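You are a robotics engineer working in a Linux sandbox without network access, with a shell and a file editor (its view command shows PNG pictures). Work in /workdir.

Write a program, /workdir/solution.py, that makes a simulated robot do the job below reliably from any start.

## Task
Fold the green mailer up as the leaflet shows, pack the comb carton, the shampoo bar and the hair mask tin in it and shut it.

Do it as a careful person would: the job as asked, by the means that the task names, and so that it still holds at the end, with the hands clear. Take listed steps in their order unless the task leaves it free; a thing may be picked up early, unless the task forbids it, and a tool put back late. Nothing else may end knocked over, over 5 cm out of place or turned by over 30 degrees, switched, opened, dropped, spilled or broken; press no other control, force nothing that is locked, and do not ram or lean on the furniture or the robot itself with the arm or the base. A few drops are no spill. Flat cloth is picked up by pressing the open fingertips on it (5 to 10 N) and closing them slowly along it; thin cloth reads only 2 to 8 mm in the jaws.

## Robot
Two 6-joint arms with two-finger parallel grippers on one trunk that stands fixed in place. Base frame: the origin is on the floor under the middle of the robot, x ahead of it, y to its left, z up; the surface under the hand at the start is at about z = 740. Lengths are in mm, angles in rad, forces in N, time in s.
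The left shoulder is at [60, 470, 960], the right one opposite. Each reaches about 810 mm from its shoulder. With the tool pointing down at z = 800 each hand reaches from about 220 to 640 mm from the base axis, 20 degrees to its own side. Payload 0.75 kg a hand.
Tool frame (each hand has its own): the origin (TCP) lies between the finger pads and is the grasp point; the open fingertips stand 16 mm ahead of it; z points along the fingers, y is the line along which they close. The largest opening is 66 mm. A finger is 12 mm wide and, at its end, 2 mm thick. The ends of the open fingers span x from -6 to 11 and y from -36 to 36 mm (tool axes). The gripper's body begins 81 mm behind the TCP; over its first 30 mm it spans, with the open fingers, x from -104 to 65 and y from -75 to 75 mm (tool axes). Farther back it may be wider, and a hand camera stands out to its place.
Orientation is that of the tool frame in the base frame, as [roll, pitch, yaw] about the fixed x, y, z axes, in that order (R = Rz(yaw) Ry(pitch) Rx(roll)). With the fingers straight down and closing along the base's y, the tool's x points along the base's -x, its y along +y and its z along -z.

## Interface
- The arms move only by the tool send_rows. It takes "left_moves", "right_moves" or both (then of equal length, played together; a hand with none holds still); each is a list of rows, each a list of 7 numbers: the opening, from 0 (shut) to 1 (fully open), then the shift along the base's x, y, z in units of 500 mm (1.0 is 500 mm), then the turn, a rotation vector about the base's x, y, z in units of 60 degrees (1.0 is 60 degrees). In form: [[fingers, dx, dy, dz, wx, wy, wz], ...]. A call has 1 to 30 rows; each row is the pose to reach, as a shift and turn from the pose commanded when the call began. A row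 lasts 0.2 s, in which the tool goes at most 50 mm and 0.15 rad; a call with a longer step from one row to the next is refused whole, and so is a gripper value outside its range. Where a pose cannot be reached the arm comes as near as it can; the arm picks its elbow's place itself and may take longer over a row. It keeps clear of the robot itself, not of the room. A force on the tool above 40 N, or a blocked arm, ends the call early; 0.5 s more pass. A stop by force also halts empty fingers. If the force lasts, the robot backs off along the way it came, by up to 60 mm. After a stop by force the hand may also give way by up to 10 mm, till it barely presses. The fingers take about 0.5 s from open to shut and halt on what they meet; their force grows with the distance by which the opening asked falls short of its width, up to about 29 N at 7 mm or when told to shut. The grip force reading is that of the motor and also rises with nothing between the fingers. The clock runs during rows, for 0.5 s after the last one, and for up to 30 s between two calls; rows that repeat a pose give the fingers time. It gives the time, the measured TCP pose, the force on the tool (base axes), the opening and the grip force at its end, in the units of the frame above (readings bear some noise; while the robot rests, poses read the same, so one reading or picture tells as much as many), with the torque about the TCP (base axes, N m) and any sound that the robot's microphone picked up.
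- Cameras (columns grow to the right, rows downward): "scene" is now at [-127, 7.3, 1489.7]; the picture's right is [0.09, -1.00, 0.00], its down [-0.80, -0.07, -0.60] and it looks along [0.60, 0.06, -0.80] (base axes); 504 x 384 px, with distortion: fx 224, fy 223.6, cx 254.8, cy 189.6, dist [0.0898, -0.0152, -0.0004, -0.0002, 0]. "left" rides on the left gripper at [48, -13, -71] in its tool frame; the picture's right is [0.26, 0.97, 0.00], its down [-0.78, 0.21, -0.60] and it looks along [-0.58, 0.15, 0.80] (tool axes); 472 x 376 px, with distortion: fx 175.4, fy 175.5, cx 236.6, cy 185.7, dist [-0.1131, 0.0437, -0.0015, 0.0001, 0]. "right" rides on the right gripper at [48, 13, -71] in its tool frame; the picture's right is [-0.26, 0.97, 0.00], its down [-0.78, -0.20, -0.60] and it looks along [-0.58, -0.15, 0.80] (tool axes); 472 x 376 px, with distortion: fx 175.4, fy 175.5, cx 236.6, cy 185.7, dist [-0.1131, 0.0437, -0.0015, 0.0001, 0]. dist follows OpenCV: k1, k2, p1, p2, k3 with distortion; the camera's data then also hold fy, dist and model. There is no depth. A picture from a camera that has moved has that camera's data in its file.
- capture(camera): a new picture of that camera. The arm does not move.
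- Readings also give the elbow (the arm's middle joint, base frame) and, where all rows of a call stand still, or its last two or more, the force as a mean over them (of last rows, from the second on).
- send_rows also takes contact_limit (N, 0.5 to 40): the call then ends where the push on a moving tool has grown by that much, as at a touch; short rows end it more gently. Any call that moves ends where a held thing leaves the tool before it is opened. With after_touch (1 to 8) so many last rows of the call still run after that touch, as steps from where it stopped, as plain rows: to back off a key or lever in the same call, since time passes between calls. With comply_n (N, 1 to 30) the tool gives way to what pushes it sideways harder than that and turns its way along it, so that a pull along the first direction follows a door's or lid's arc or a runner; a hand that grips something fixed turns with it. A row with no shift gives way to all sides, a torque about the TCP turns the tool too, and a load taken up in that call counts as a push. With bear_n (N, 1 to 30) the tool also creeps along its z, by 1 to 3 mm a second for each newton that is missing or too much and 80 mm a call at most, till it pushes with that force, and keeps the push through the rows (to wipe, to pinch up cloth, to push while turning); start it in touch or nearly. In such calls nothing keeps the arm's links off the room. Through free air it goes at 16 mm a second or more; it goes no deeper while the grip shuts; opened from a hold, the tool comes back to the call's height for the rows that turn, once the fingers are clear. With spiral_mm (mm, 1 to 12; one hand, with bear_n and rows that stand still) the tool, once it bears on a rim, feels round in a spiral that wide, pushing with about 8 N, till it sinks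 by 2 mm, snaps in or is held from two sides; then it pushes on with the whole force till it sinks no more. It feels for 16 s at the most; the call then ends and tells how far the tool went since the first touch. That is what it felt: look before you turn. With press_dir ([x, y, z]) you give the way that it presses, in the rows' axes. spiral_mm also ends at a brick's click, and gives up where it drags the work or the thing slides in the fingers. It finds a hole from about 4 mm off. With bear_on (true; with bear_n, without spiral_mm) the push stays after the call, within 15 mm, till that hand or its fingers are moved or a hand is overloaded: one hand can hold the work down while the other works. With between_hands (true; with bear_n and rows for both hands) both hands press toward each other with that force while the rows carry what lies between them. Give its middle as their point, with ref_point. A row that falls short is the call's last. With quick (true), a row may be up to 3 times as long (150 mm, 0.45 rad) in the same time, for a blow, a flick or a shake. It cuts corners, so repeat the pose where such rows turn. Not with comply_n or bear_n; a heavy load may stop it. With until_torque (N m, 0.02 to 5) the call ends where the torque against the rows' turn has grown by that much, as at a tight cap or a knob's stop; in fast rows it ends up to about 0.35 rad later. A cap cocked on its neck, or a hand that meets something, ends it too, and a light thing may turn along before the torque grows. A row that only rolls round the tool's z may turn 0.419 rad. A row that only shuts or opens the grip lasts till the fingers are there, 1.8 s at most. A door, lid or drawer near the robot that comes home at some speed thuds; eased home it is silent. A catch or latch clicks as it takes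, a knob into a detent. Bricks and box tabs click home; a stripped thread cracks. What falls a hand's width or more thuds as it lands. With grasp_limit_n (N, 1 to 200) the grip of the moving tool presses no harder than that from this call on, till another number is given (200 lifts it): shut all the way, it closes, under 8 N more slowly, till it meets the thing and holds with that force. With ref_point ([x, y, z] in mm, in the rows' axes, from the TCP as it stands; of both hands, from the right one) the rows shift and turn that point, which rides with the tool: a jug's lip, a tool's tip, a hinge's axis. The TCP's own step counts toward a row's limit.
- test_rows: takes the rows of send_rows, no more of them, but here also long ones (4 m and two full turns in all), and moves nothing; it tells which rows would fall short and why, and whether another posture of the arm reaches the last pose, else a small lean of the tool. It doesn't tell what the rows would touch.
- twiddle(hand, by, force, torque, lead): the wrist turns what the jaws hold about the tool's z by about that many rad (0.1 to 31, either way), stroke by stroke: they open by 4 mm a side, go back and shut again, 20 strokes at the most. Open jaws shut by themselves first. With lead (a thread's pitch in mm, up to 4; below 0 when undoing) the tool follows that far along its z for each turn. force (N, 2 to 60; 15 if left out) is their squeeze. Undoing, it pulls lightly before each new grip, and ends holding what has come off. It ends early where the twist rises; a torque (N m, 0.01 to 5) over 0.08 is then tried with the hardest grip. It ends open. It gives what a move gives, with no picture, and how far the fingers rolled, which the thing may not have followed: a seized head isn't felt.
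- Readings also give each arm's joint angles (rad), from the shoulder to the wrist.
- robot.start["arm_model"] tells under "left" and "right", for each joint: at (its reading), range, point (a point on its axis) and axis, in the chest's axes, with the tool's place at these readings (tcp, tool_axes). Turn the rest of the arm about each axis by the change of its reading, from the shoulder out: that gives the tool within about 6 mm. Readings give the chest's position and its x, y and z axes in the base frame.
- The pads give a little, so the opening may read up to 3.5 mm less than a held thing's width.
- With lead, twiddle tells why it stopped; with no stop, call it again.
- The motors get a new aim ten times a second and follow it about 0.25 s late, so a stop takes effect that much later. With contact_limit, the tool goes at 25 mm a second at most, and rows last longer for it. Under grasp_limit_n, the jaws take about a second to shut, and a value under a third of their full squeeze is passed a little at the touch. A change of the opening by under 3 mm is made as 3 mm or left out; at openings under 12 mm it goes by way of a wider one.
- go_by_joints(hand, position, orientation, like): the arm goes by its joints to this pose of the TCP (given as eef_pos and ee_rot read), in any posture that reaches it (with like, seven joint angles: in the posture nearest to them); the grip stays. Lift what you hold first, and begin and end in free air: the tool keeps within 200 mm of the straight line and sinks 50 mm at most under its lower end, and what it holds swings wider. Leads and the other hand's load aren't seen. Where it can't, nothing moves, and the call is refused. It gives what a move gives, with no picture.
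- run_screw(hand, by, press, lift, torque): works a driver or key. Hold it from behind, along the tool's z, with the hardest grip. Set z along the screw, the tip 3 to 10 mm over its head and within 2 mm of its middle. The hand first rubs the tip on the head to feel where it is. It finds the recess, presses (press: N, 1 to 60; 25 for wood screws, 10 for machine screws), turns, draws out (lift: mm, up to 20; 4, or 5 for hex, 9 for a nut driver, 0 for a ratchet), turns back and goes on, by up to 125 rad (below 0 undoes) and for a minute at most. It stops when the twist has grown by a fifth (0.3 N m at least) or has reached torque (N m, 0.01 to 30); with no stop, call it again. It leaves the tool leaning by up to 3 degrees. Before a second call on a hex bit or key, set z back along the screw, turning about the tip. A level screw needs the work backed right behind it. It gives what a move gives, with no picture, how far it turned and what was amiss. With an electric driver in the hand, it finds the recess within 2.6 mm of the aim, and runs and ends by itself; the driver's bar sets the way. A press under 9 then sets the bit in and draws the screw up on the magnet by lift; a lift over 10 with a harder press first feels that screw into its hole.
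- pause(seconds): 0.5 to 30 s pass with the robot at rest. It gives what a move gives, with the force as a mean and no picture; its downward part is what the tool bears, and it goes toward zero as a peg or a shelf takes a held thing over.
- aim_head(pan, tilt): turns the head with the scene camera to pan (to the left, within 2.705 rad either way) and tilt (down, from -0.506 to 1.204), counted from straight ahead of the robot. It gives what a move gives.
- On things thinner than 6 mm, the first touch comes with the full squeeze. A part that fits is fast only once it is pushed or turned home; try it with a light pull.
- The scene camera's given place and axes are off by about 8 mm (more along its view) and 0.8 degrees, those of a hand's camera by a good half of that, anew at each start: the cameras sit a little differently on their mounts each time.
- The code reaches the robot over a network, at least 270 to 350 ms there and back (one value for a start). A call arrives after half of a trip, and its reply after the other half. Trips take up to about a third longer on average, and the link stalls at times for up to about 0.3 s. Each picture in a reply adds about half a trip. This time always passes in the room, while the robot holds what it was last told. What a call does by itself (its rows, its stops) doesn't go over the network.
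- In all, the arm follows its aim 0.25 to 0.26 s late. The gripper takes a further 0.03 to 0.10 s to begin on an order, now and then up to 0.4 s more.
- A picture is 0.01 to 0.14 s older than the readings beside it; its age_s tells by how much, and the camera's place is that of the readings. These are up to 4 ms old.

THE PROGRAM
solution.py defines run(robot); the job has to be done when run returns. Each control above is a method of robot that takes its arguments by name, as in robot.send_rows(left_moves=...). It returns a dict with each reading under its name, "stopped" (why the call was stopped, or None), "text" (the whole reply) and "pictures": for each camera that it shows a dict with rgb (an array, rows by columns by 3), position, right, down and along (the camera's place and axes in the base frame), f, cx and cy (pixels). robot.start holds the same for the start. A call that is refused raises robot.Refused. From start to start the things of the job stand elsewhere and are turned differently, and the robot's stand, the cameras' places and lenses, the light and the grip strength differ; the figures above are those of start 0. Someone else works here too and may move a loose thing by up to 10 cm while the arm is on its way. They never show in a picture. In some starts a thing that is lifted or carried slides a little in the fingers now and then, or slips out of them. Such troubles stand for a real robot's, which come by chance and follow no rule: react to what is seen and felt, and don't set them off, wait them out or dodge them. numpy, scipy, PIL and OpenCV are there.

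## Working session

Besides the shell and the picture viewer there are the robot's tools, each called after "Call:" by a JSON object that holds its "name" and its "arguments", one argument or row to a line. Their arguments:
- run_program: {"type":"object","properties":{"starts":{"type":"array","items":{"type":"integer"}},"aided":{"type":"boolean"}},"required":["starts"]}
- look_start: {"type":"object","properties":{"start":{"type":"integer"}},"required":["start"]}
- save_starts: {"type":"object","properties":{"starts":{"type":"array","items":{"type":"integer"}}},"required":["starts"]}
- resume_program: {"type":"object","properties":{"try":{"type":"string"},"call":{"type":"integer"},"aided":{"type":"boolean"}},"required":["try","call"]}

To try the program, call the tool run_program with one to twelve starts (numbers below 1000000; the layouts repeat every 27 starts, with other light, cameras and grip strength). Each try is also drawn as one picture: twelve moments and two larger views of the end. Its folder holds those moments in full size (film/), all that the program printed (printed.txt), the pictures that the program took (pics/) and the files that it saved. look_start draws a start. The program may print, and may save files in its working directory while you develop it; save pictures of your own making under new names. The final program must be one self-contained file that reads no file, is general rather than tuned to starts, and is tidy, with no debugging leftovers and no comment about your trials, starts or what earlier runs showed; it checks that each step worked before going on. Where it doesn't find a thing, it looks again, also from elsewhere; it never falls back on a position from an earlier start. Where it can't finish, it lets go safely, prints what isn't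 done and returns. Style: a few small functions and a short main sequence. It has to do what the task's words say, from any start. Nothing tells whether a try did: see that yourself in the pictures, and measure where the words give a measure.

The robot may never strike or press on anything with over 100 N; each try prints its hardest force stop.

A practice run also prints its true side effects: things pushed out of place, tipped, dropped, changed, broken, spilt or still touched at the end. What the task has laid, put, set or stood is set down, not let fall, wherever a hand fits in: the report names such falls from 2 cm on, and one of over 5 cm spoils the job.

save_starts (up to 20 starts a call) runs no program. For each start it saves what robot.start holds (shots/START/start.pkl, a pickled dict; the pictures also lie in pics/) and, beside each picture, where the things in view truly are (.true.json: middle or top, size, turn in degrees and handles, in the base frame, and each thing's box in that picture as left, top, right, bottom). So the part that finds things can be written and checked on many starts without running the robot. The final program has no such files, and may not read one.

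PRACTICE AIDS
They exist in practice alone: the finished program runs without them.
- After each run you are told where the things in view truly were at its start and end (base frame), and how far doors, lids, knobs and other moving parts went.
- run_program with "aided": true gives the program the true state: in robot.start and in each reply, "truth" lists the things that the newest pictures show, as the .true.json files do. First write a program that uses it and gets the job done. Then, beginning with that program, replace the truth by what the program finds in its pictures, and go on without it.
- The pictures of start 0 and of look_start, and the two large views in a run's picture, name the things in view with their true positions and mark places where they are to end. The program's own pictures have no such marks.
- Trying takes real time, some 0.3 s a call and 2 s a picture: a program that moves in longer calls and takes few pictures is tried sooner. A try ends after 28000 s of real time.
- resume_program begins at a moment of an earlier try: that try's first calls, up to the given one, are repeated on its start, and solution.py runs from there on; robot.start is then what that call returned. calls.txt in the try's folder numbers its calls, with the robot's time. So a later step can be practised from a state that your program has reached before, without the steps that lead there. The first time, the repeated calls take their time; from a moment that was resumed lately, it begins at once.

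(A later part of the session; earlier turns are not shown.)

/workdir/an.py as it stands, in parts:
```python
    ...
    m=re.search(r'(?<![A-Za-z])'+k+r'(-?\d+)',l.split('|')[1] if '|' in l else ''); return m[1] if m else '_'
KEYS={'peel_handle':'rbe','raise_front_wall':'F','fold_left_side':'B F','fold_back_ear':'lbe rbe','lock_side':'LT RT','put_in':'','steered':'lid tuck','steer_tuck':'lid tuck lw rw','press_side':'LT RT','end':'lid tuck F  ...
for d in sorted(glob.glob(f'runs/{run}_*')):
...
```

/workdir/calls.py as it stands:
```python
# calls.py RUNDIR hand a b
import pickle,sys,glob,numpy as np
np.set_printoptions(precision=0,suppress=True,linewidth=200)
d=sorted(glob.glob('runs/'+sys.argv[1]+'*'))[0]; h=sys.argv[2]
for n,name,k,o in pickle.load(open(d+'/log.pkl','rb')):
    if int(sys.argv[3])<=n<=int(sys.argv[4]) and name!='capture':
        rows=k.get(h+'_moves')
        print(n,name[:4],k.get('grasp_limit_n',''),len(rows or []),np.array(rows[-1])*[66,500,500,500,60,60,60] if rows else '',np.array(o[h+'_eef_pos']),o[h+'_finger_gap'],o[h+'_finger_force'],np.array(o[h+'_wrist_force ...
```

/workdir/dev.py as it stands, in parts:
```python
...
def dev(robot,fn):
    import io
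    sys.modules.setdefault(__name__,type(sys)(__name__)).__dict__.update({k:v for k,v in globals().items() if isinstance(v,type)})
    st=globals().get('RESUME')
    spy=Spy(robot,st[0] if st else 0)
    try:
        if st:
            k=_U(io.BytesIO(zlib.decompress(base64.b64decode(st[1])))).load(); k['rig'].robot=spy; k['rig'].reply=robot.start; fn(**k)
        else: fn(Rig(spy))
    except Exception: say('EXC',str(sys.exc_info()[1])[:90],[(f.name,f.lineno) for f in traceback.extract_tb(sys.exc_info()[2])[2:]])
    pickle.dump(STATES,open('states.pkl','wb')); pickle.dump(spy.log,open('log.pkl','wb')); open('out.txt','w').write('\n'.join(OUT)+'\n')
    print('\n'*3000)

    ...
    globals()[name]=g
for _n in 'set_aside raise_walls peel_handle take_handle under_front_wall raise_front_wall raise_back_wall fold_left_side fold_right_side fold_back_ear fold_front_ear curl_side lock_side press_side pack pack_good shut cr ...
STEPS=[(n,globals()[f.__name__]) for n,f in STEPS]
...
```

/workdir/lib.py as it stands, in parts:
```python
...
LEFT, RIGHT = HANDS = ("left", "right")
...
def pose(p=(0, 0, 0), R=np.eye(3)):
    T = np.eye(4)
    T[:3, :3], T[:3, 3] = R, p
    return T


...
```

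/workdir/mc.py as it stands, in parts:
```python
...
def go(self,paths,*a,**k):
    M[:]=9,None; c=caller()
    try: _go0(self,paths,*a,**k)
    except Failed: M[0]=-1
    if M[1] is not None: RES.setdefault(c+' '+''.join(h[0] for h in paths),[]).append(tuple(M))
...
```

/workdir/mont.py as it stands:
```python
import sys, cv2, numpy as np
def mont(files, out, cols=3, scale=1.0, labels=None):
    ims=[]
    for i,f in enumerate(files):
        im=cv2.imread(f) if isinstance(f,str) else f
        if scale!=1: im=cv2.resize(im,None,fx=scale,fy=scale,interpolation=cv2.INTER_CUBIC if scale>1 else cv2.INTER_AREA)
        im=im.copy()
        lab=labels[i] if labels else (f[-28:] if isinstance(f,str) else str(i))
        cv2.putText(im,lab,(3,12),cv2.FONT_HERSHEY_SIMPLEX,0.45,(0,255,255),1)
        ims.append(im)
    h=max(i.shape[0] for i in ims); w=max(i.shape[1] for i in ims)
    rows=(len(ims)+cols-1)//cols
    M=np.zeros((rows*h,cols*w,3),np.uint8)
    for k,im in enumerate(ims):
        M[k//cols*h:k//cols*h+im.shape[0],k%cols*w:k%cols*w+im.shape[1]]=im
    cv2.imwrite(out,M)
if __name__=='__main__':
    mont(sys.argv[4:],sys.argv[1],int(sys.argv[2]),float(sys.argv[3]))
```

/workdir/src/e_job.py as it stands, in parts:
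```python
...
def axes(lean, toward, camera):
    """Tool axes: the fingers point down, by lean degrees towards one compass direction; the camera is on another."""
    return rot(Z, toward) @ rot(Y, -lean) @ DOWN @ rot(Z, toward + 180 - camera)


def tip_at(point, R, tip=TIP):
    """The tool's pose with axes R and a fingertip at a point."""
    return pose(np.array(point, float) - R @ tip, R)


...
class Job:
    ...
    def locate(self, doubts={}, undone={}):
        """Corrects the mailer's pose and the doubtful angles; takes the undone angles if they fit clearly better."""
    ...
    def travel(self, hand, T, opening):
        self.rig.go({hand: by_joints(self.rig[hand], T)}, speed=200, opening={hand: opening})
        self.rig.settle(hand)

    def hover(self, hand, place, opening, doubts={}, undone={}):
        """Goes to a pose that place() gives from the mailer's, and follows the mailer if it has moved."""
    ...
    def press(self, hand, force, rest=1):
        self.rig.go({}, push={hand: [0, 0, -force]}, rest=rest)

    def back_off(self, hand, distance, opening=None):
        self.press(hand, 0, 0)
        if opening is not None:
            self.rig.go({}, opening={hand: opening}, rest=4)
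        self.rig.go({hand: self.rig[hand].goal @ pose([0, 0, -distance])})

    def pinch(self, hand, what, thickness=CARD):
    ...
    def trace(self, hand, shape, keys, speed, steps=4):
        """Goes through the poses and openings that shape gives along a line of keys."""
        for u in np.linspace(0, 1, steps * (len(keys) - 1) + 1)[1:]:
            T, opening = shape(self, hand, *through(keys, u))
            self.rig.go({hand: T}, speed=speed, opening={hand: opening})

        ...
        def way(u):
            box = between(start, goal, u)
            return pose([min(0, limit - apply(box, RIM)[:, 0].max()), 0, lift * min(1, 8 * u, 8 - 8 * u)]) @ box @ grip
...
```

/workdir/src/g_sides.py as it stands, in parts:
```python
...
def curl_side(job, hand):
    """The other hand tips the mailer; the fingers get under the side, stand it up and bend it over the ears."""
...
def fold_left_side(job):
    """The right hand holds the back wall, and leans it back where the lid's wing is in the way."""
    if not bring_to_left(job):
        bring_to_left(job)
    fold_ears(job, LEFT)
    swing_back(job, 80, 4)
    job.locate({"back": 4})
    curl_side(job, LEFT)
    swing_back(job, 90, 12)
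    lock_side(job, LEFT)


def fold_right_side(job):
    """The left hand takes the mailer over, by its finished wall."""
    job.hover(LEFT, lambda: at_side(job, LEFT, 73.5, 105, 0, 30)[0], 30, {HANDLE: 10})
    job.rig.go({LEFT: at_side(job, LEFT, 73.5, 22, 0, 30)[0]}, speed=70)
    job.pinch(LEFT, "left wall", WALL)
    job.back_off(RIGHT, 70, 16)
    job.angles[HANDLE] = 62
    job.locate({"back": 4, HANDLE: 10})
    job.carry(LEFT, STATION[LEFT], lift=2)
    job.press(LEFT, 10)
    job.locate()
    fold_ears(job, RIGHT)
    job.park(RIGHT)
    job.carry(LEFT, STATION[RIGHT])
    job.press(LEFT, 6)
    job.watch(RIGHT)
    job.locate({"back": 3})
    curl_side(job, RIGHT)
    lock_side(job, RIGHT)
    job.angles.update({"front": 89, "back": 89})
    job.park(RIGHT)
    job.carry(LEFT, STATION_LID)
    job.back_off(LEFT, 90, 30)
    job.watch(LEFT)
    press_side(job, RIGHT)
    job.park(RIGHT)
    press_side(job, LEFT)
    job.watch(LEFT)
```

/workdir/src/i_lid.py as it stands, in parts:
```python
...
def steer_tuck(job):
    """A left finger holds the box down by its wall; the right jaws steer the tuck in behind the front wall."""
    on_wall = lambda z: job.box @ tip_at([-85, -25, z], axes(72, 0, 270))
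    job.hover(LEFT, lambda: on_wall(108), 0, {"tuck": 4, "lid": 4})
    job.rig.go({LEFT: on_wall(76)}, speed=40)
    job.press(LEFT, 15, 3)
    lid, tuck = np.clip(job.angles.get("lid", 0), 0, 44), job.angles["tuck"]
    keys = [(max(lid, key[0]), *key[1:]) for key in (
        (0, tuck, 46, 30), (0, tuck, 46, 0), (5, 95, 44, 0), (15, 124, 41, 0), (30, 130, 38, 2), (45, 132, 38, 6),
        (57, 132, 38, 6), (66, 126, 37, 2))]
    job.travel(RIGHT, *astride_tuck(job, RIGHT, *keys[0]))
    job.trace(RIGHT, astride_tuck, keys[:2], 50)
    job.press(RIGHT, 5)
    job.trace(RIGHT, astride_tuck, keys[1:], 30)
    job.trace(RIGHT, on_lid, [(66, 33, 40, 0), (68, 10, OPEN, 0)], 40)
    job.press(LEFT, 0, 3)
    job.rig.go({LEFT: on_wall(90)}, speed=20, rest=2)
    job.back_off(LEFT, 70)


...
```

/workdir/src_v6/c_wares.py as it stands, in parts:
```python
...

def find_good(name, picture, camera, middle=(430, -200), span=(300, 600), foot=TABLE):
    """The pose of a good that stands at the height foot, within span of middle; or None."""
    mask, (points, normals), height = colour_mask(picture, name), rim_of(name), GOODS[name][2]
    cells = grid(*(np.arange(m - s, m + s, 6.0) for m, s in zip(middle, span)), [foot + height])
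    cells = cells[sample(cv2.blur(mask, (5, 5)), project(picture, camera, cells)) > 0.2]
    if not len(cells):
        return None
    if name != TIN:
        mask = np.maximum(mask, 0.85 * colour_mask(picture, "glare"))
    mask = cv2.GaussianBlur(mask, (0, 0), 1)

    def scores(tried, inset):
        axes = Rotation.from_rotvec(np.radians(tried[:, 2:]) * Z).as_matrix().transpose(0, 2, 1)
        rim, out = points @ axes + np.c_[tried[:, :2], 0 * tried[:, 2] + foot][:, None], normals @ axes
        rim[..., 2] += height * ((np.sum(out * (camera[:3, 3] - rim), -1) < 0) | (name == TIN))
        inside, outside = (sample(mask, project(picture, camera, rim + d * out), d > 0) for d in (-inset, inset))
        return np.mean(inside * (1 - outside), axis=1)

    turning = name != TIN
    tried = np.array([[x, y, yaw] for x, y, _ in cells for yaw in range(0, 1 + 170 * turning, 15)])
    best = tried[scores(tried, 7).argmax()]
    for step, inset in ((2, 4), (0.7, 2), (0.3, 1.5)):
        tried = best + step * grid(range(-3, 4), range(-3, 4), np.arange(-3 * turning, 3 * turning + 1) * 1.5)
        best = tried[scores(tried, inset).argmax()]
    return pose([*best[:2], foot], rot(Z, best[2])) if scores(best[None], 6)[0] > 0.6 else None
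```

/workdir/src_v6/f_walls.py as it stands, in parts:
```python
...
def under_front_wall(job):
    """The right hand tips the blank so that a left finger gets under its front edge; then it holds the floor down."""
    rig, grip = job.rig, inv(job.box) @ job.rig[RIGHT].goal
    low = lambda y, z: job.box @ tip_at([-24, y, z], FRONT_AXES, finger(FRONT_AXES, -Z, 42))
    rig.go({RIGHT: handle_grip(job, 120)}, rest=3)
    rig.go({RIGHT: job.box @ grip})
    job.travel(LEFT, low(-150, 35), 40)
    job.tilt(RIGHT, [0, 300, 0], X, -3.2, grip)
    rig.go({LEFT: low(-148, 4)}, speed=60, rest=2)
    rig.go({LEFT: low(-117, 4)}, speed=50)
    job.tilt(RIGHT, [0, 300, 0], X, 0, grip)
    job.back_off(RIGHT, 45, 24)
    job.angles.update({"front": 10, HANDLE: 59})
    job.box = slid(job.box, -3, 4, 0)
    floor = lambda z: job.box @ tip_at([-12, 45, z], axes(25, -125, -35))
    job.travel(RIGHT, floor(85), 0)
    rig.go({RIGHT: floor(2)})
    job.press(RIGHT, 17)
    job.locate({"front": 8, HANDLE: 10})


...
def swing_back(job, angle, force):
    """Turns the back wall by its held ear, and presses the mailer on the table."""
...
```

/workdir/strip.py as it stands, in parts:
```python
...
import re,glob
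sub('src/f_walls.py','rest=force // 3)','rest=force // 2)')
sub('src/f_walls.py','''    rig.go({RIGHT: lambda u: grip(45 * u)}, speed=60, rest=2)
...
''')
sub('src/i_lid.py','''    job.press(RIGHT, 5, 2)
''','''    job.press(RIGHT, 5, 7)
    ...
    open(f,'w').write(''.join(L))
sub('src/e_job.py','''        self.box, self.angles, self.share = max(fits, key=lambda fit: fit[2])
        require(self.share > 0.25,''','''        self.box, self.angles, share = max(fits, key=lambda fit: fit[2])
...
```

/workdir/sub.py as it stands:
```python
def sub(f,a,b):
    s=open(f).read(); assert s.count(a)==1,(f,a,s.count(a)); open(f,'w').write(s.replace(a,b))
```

```bash
cd /workdir; python3 an.py 093 | grep -v "^ *$" | cut -c1-420 | tail -22; grep -A14 ">> pack_good comb" runs/093_start200/out.txt | cut -c1-250; tail -9 runs/092_start204/calls.txt | cut -c1-100
```

```text
093_start200 ph:_ ph:19 {116 mv2 fit0.62 err5} rfw:63 rfw:91 fbe:104/88 fls:81/90 ls:71/_ {167 mv4 fit0.47 err1} ls:82/_ fbe:89/90 ls:83/71 ls:84/80 ps:84/80 ps:84/91 
  [227] comb carton NOT SEEN
  [228] comb carton NOT SEEN
  [231] comb carton NOT SEEN
  [233] comb carton NOT SEEN
  [235] comb carton NOT SEEN
  EXC the comb carton was not found [('g', 1766), ('pack', 1490), ('g', 1766), ('pack_good', 1476), ('pick', 1346), ('find', 1274)]
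   clicks ['160', '160', '209', '209'] ['press_side right@215', 'press_side left@219', 'pack@224', 'pack_good comb carton@224']
093_start201 
  [63] hair mask tin NOT SEEN
  [65] hair mask tin NOT SEEN
   ph:_ ph:19 {140 mv29 fit0.88 err1} rfw:55 rfw:91 fbe:106/88 fls:82/90 ls:67/_ ls:80/_ fbe:89/87 ls:81/70 ls:81/80 ps:81/80 ps:81/89 st:-1/62/99/98 comb[0 -1 11] t0 sham[-1 -5 28] t0 hair[0 -4 47] t0 e:91/_/89/_/89/89/98/98 1018s clicks ['190', '190', '236', '236'] 
093_start204 ph:_ ph:21 rfw:65 rfw:92 M:fold_back_ear/l/0.08 fbe:101/89 fls:82/92 ls:67/_ {169 mv2 fit0.48 err2} ls:80/_ fbe:89/90 ls:81/67 ls:82/82 ps:82/82 ps:82/91 
  [226] comb carton NOT SEEN
   st:-1/62/98/98 comb[1 -8 11] t0 sham[0 -3 29] t0 hair[-1 -3 48] t0 e:91/88/89/_/91/91/98/98 959s clicks ['165', '165', '206', '206'] 
>> pack_good comb carton
KEPT at call 224
   [227] comb carton NOT SEEN
   [228] comb carton NOT SEEN
   [231] comb carton NOT SEEN
   [233] comb carton NOT SEEN
   [235] comb carton NOT SEEN
EXC the comb carton was not found [('g', 1766), ('pack', 1490), ('g', 1766), ('pack_good', 1476), ('pick', 1346), ('find', 1274)]
157 462.1 s capture
158 462.7 s capture
159 468.6 s send_rows
160 469.6 s go_by_joints
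161 470.7 s go_by_joints
162 477.7 s send_rows
163 481.8 s send_rows
164 488.6 s send_rows
165 490.6 s send_rows
```

```bash
cd /workdir && python3 mont.py v/a.png 3 0.9 $(ls runs/093_start200/pics/*.png | tail -5) $(ls runs/092_start204/pics/*left.png | tail -1); grep -E "under_front_wall|moved" runs/093_start201/out.txt | sed -n '/\[13[0-9]\]/,/\[141/p' | head -5 | cut -c1-250; python3 calls.py 093_start201 right 130 141
```

```text
   [131] moved [ 4.5 -0.5  0.9] fit0.85 err[0.2 0.1 0.5]
>> under_front_wall
   [140] moved [-29.2   8.8  11.1] fit0.88 err[ 1.1 -0.5  0.7] F 5(4) rbe 59(60)
[140 372s] under_front_wall box[395, -42, 741] -130 t0 | F4 B2 rbe59 rw1 | l [  -7 -120   17] e[ 0 -1 -3] F[ 2 -3 -5] g40 | r [28 31  3] e[ 4 -1  1] F[ 6  2 23] g0
   [143] moved [-1.9  9.  -4.4] fit0.81 err[ 1.2 -0.2  0.2] F 57(55) ALT -0.07 F0
132 send  30 [ 0.  1.  1. 12.  1. -1. -0.] [ 351. -184.  797.] 1.8 33.0 [11.  9. -6.] 
133 send  4 [0. 0. 0. 0. 0. 0. 0.] [ 351. -184.  797.] 1.8 32.5 [10.  9. -5.] 
134 send  30 [ 0. 37. 64. 36. 18. -4. 39.] [ 378. -131.  841.] 0.0 25.4 [7. 5. 2.] stopped in row 29 (right hand): the held thing left the tool
135 go_b  0  [ 378. -131.  841.] 0.0 25.7 [7. 4. 2.] 
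136 go_b  0  [ 378. -131.  841.] 0.0 25.4 [-12. -10.   0.] 
137 send  8 [  0.  33.  39.   2.  13. -10.  23.] [407. -92. 842.] 0.0 26.1 [-11.  -9.   3.] 
138 send  6 [   0.  -13.  -13. -109.   -3.    2.    0.] [408. -94. 760.] 0.0 25.6 [ 6.  2. 23.] 
141 send  8 [ 0.  4.  6. 12.  1. -1. -0.] [411. -98. 760.] 0.0 26.5 [ 0. -3. 12.] 
```

View /workdir/v/a.png

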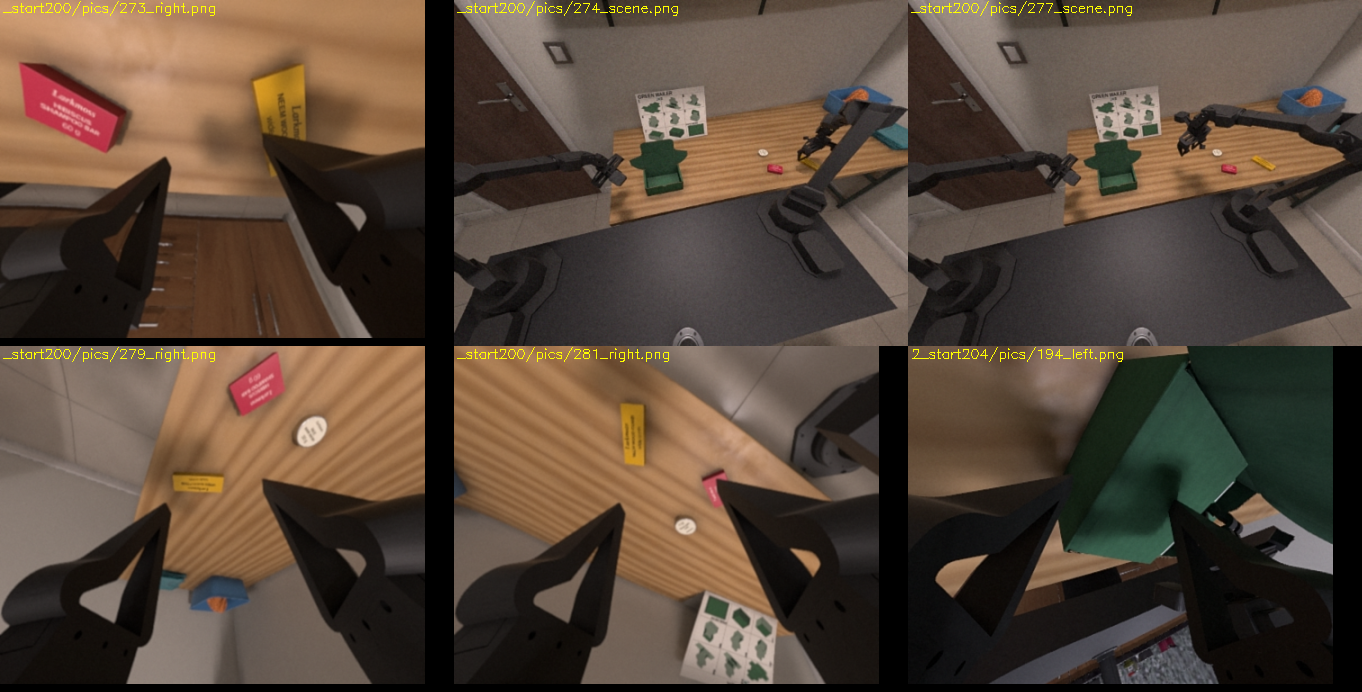

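```bash
cd /workdir && cat > look.py <<'E'
def run(robot):
    T = {}
    for c in ("left", "right", "scene"):
        T.update({t['name'][13:]: t.get('now', t['centre']) for t in robot.capture(camera=c).get('truth', [])})
    print(T, {k: v for k, v in robot.start.items() if k.startswith(('left_', 'right_wr'))})
E
cp look.py solution.py
```

```text
(no output)
```

Call:
{"name": "resume_program", "arguments": {
  "try": "runs/092_start204",
  "call": 159,
  "aided": true
}}

```text
start 204: the program crashed; ended at 469 s after 1 calls; force stops 1, the hardest at 40 N; side effects: order box right back ear is still touched; order box left side is still touched; order box left inner is still touched; picture: runs/094_start204/film.png
truly, at the start (base frame, mm): green mailer middle [319.0, -130.0, 741.0], turned -63.0 degrees; comb carton middle [566.0, 238.0, 748.0], turned -43.0 degrees; green mailer inside top [323.0, -128.0, 743.0], turned -63.0 degrees; shampoo bar middle [293.0, 233.0, 750.0], turned 2.0 degrees; hair mask tin middle [386.0, 181.0, 749.0], turned -169.0 degrees; green mailer back wall middle [403.0, -87.0, 741.0], turned to -0.0 degrees (shut 90.0, open 0.0); green mailer left back ear middle [349.0, 16.0, 741.0], turned to 0.0 degrees (shut 90.0, open 0.0); green mailer left outer wall middle [260.0, -16.0, 741.0], turned to -0.0 degrees (shut 90.0, open 0.0); green mailer front wall middle [235.0, -173.0, 741.0], turned to 0.0 degrees (shut 90.0, open 0.0); green mailer left lid wing middle [436.0, 52.0, 741.0], turned to 0.0 degrees (shut 90.0, open 0.0); green mailer right back ear middle [455.0, -191.0, 741.0], turned to 0.0 degrees (shut 90.0, open 0.0); green mailer right outer wall middle [378.0, -245.0, 741.0], turned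 to -0.0 degrees (shut 90.0, open 0.0); green mailer lid middle [486.0, -45.0, 741.0], turned to -0.0 degrees (shut 90.0, open 0.0); green mailer left wall top middle [242.0, 19.0, 741.0], turned to 0.0 degrees (shut 90.0, open 0.0); green mailer left front ear middle [183.0, -69.0, 741.0], turned to -0.0 degrees (shut 90.0, open 0.0); green mailer right front ear middle [289.0, -276.0, 741.0], turned to -0.0 degrees (shut 90.0, open 0.0)
truly, at the end (base frame, mm): green mailer middle [392.0, -56.0, 741.0], turned -123.0 degrees; comb carton middle [358.0, -774.0, 748.0], turned -160.0 degrees; green mailer inside top [396.0, -59.0, 743.0], turned -123.0 degrees; hair mask tin middle [359.0, -648.0, 749.0], turned 130.0 degrees; green mailer right back ear middle [370.0, -150.0, 775.0], turned to 88.1 degrees (shut 90.0, open 0.0); green mailer left wall top middle [440.0, 19.0, 813.0], turned to 80.7 degrees (shut 90.0, open 0.0); green mailer left inner wall middle [420.0, -13.0, 813.0], turned to 9.9 degrees (shut 90.0, open 0.0); green mailer right outer wall middle [323.0, -165.0, 742.0], turned to 0.0 degrees (shut 90.0, open 0.0); green mailer left front ear middle [412.0, 38.0, 776.0], turned to 89.9 degrees (shut 90.0, open 0.0); green mailer left outer wall middle [442.0, 22.0, 777.0], turned to 90.3 degrees (shut 90.0, open 0.0); green mailer left back ear middle [468.0, 2.0, 775.0], turned to 89.9 degrees (shut 90.0, open 0.0); green mailer right wall top middle [302.0, -198.0, 742.0], turned to 0.0 degrees (shut 90.0, open 0.0); green mailer right front ear middle [269.0, -109.0, 775.0], turned to -36.0 degrees (shut 90.0, open 0.0); green mailer left lid wing middle [498.0, 5.0, 870.0], turned to 1.0 degrees (shut 90.0, open 0.0); green mailer front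 wall middle [342.0, -24.0, 777.0], turned to 88.2 degrees (shut 90.0, open 0.0); green mailer back wall middle [441.0, -88.0, 777.0], turned to 91.1 degrees (shut 90.0, open 0.0)
truly, parts that move: green mailer back wall turns from 90 (shut) to 0 (open) degrees: -0 at the start, -0.2 to 92.4 on the way, 91.1 at the end; green mailer left back ear turns from 90 (shut) to 0 (open) degrees: 0 at the start, 0 to 105 on the way, 89.9 at the end; green mailer left outer wall turns from 90 (shut) to 0 (open) degrees: -0 at the start, -0 to 90.3 on the way, 90.3 at the end; green mailer front wall turns from 90 (shut) to 0 (open) degrees: 0 at the start, 0 to 155 on the way, 88.2 at the end; green mailer left lid wing turns from 90 (shut) to 0 (open) degrees: 0 at the start, 0 to 1.1 on the way, 1 at the end; green mailer right back ear turns from 90 (shut) to 0 (open) degrees: 0 at the start, 0 to 92.1 on the way, 88.1 at the end; green mailer right outer wall turns from 90 (shut) to 0 (open) degrees: -0 at the start, -0.1 to 0.6 on the way, 0 at the end; green mailer lid turns from 90 (shut) to 0 (open) degrees: -0 at the start, -0.2 to 1.2 on the way, -0.2 at the end
Traceback (most recent call last):
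  File "solution.py", line 4, in run
    T.update({t['name'][13:]: t.get('now', t['centre']) for t in robot.capture(camera=c).get('truth', [])})
                                           ~^^^^^^^^^^
KeyError: 'centre'
```

```bash
cd /workdir && d=$(ls -d runs/* | tail -1); python3 mont.py v/a.png 2 1.4 $(ls $d/pics/*left.png | tail -1) $(ls $d/pics/*right.png | tail -1)
```

```text
ls: cannot access 'runs/094_start204/pics/*right.png': No such file or directory
```

View /workdir/v/a.png

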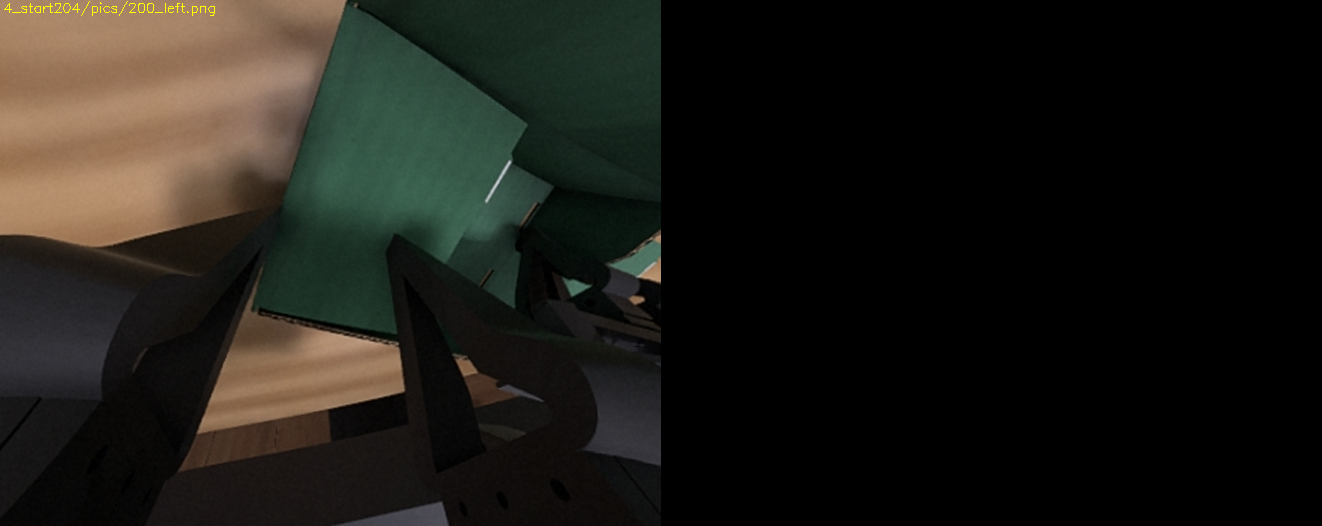

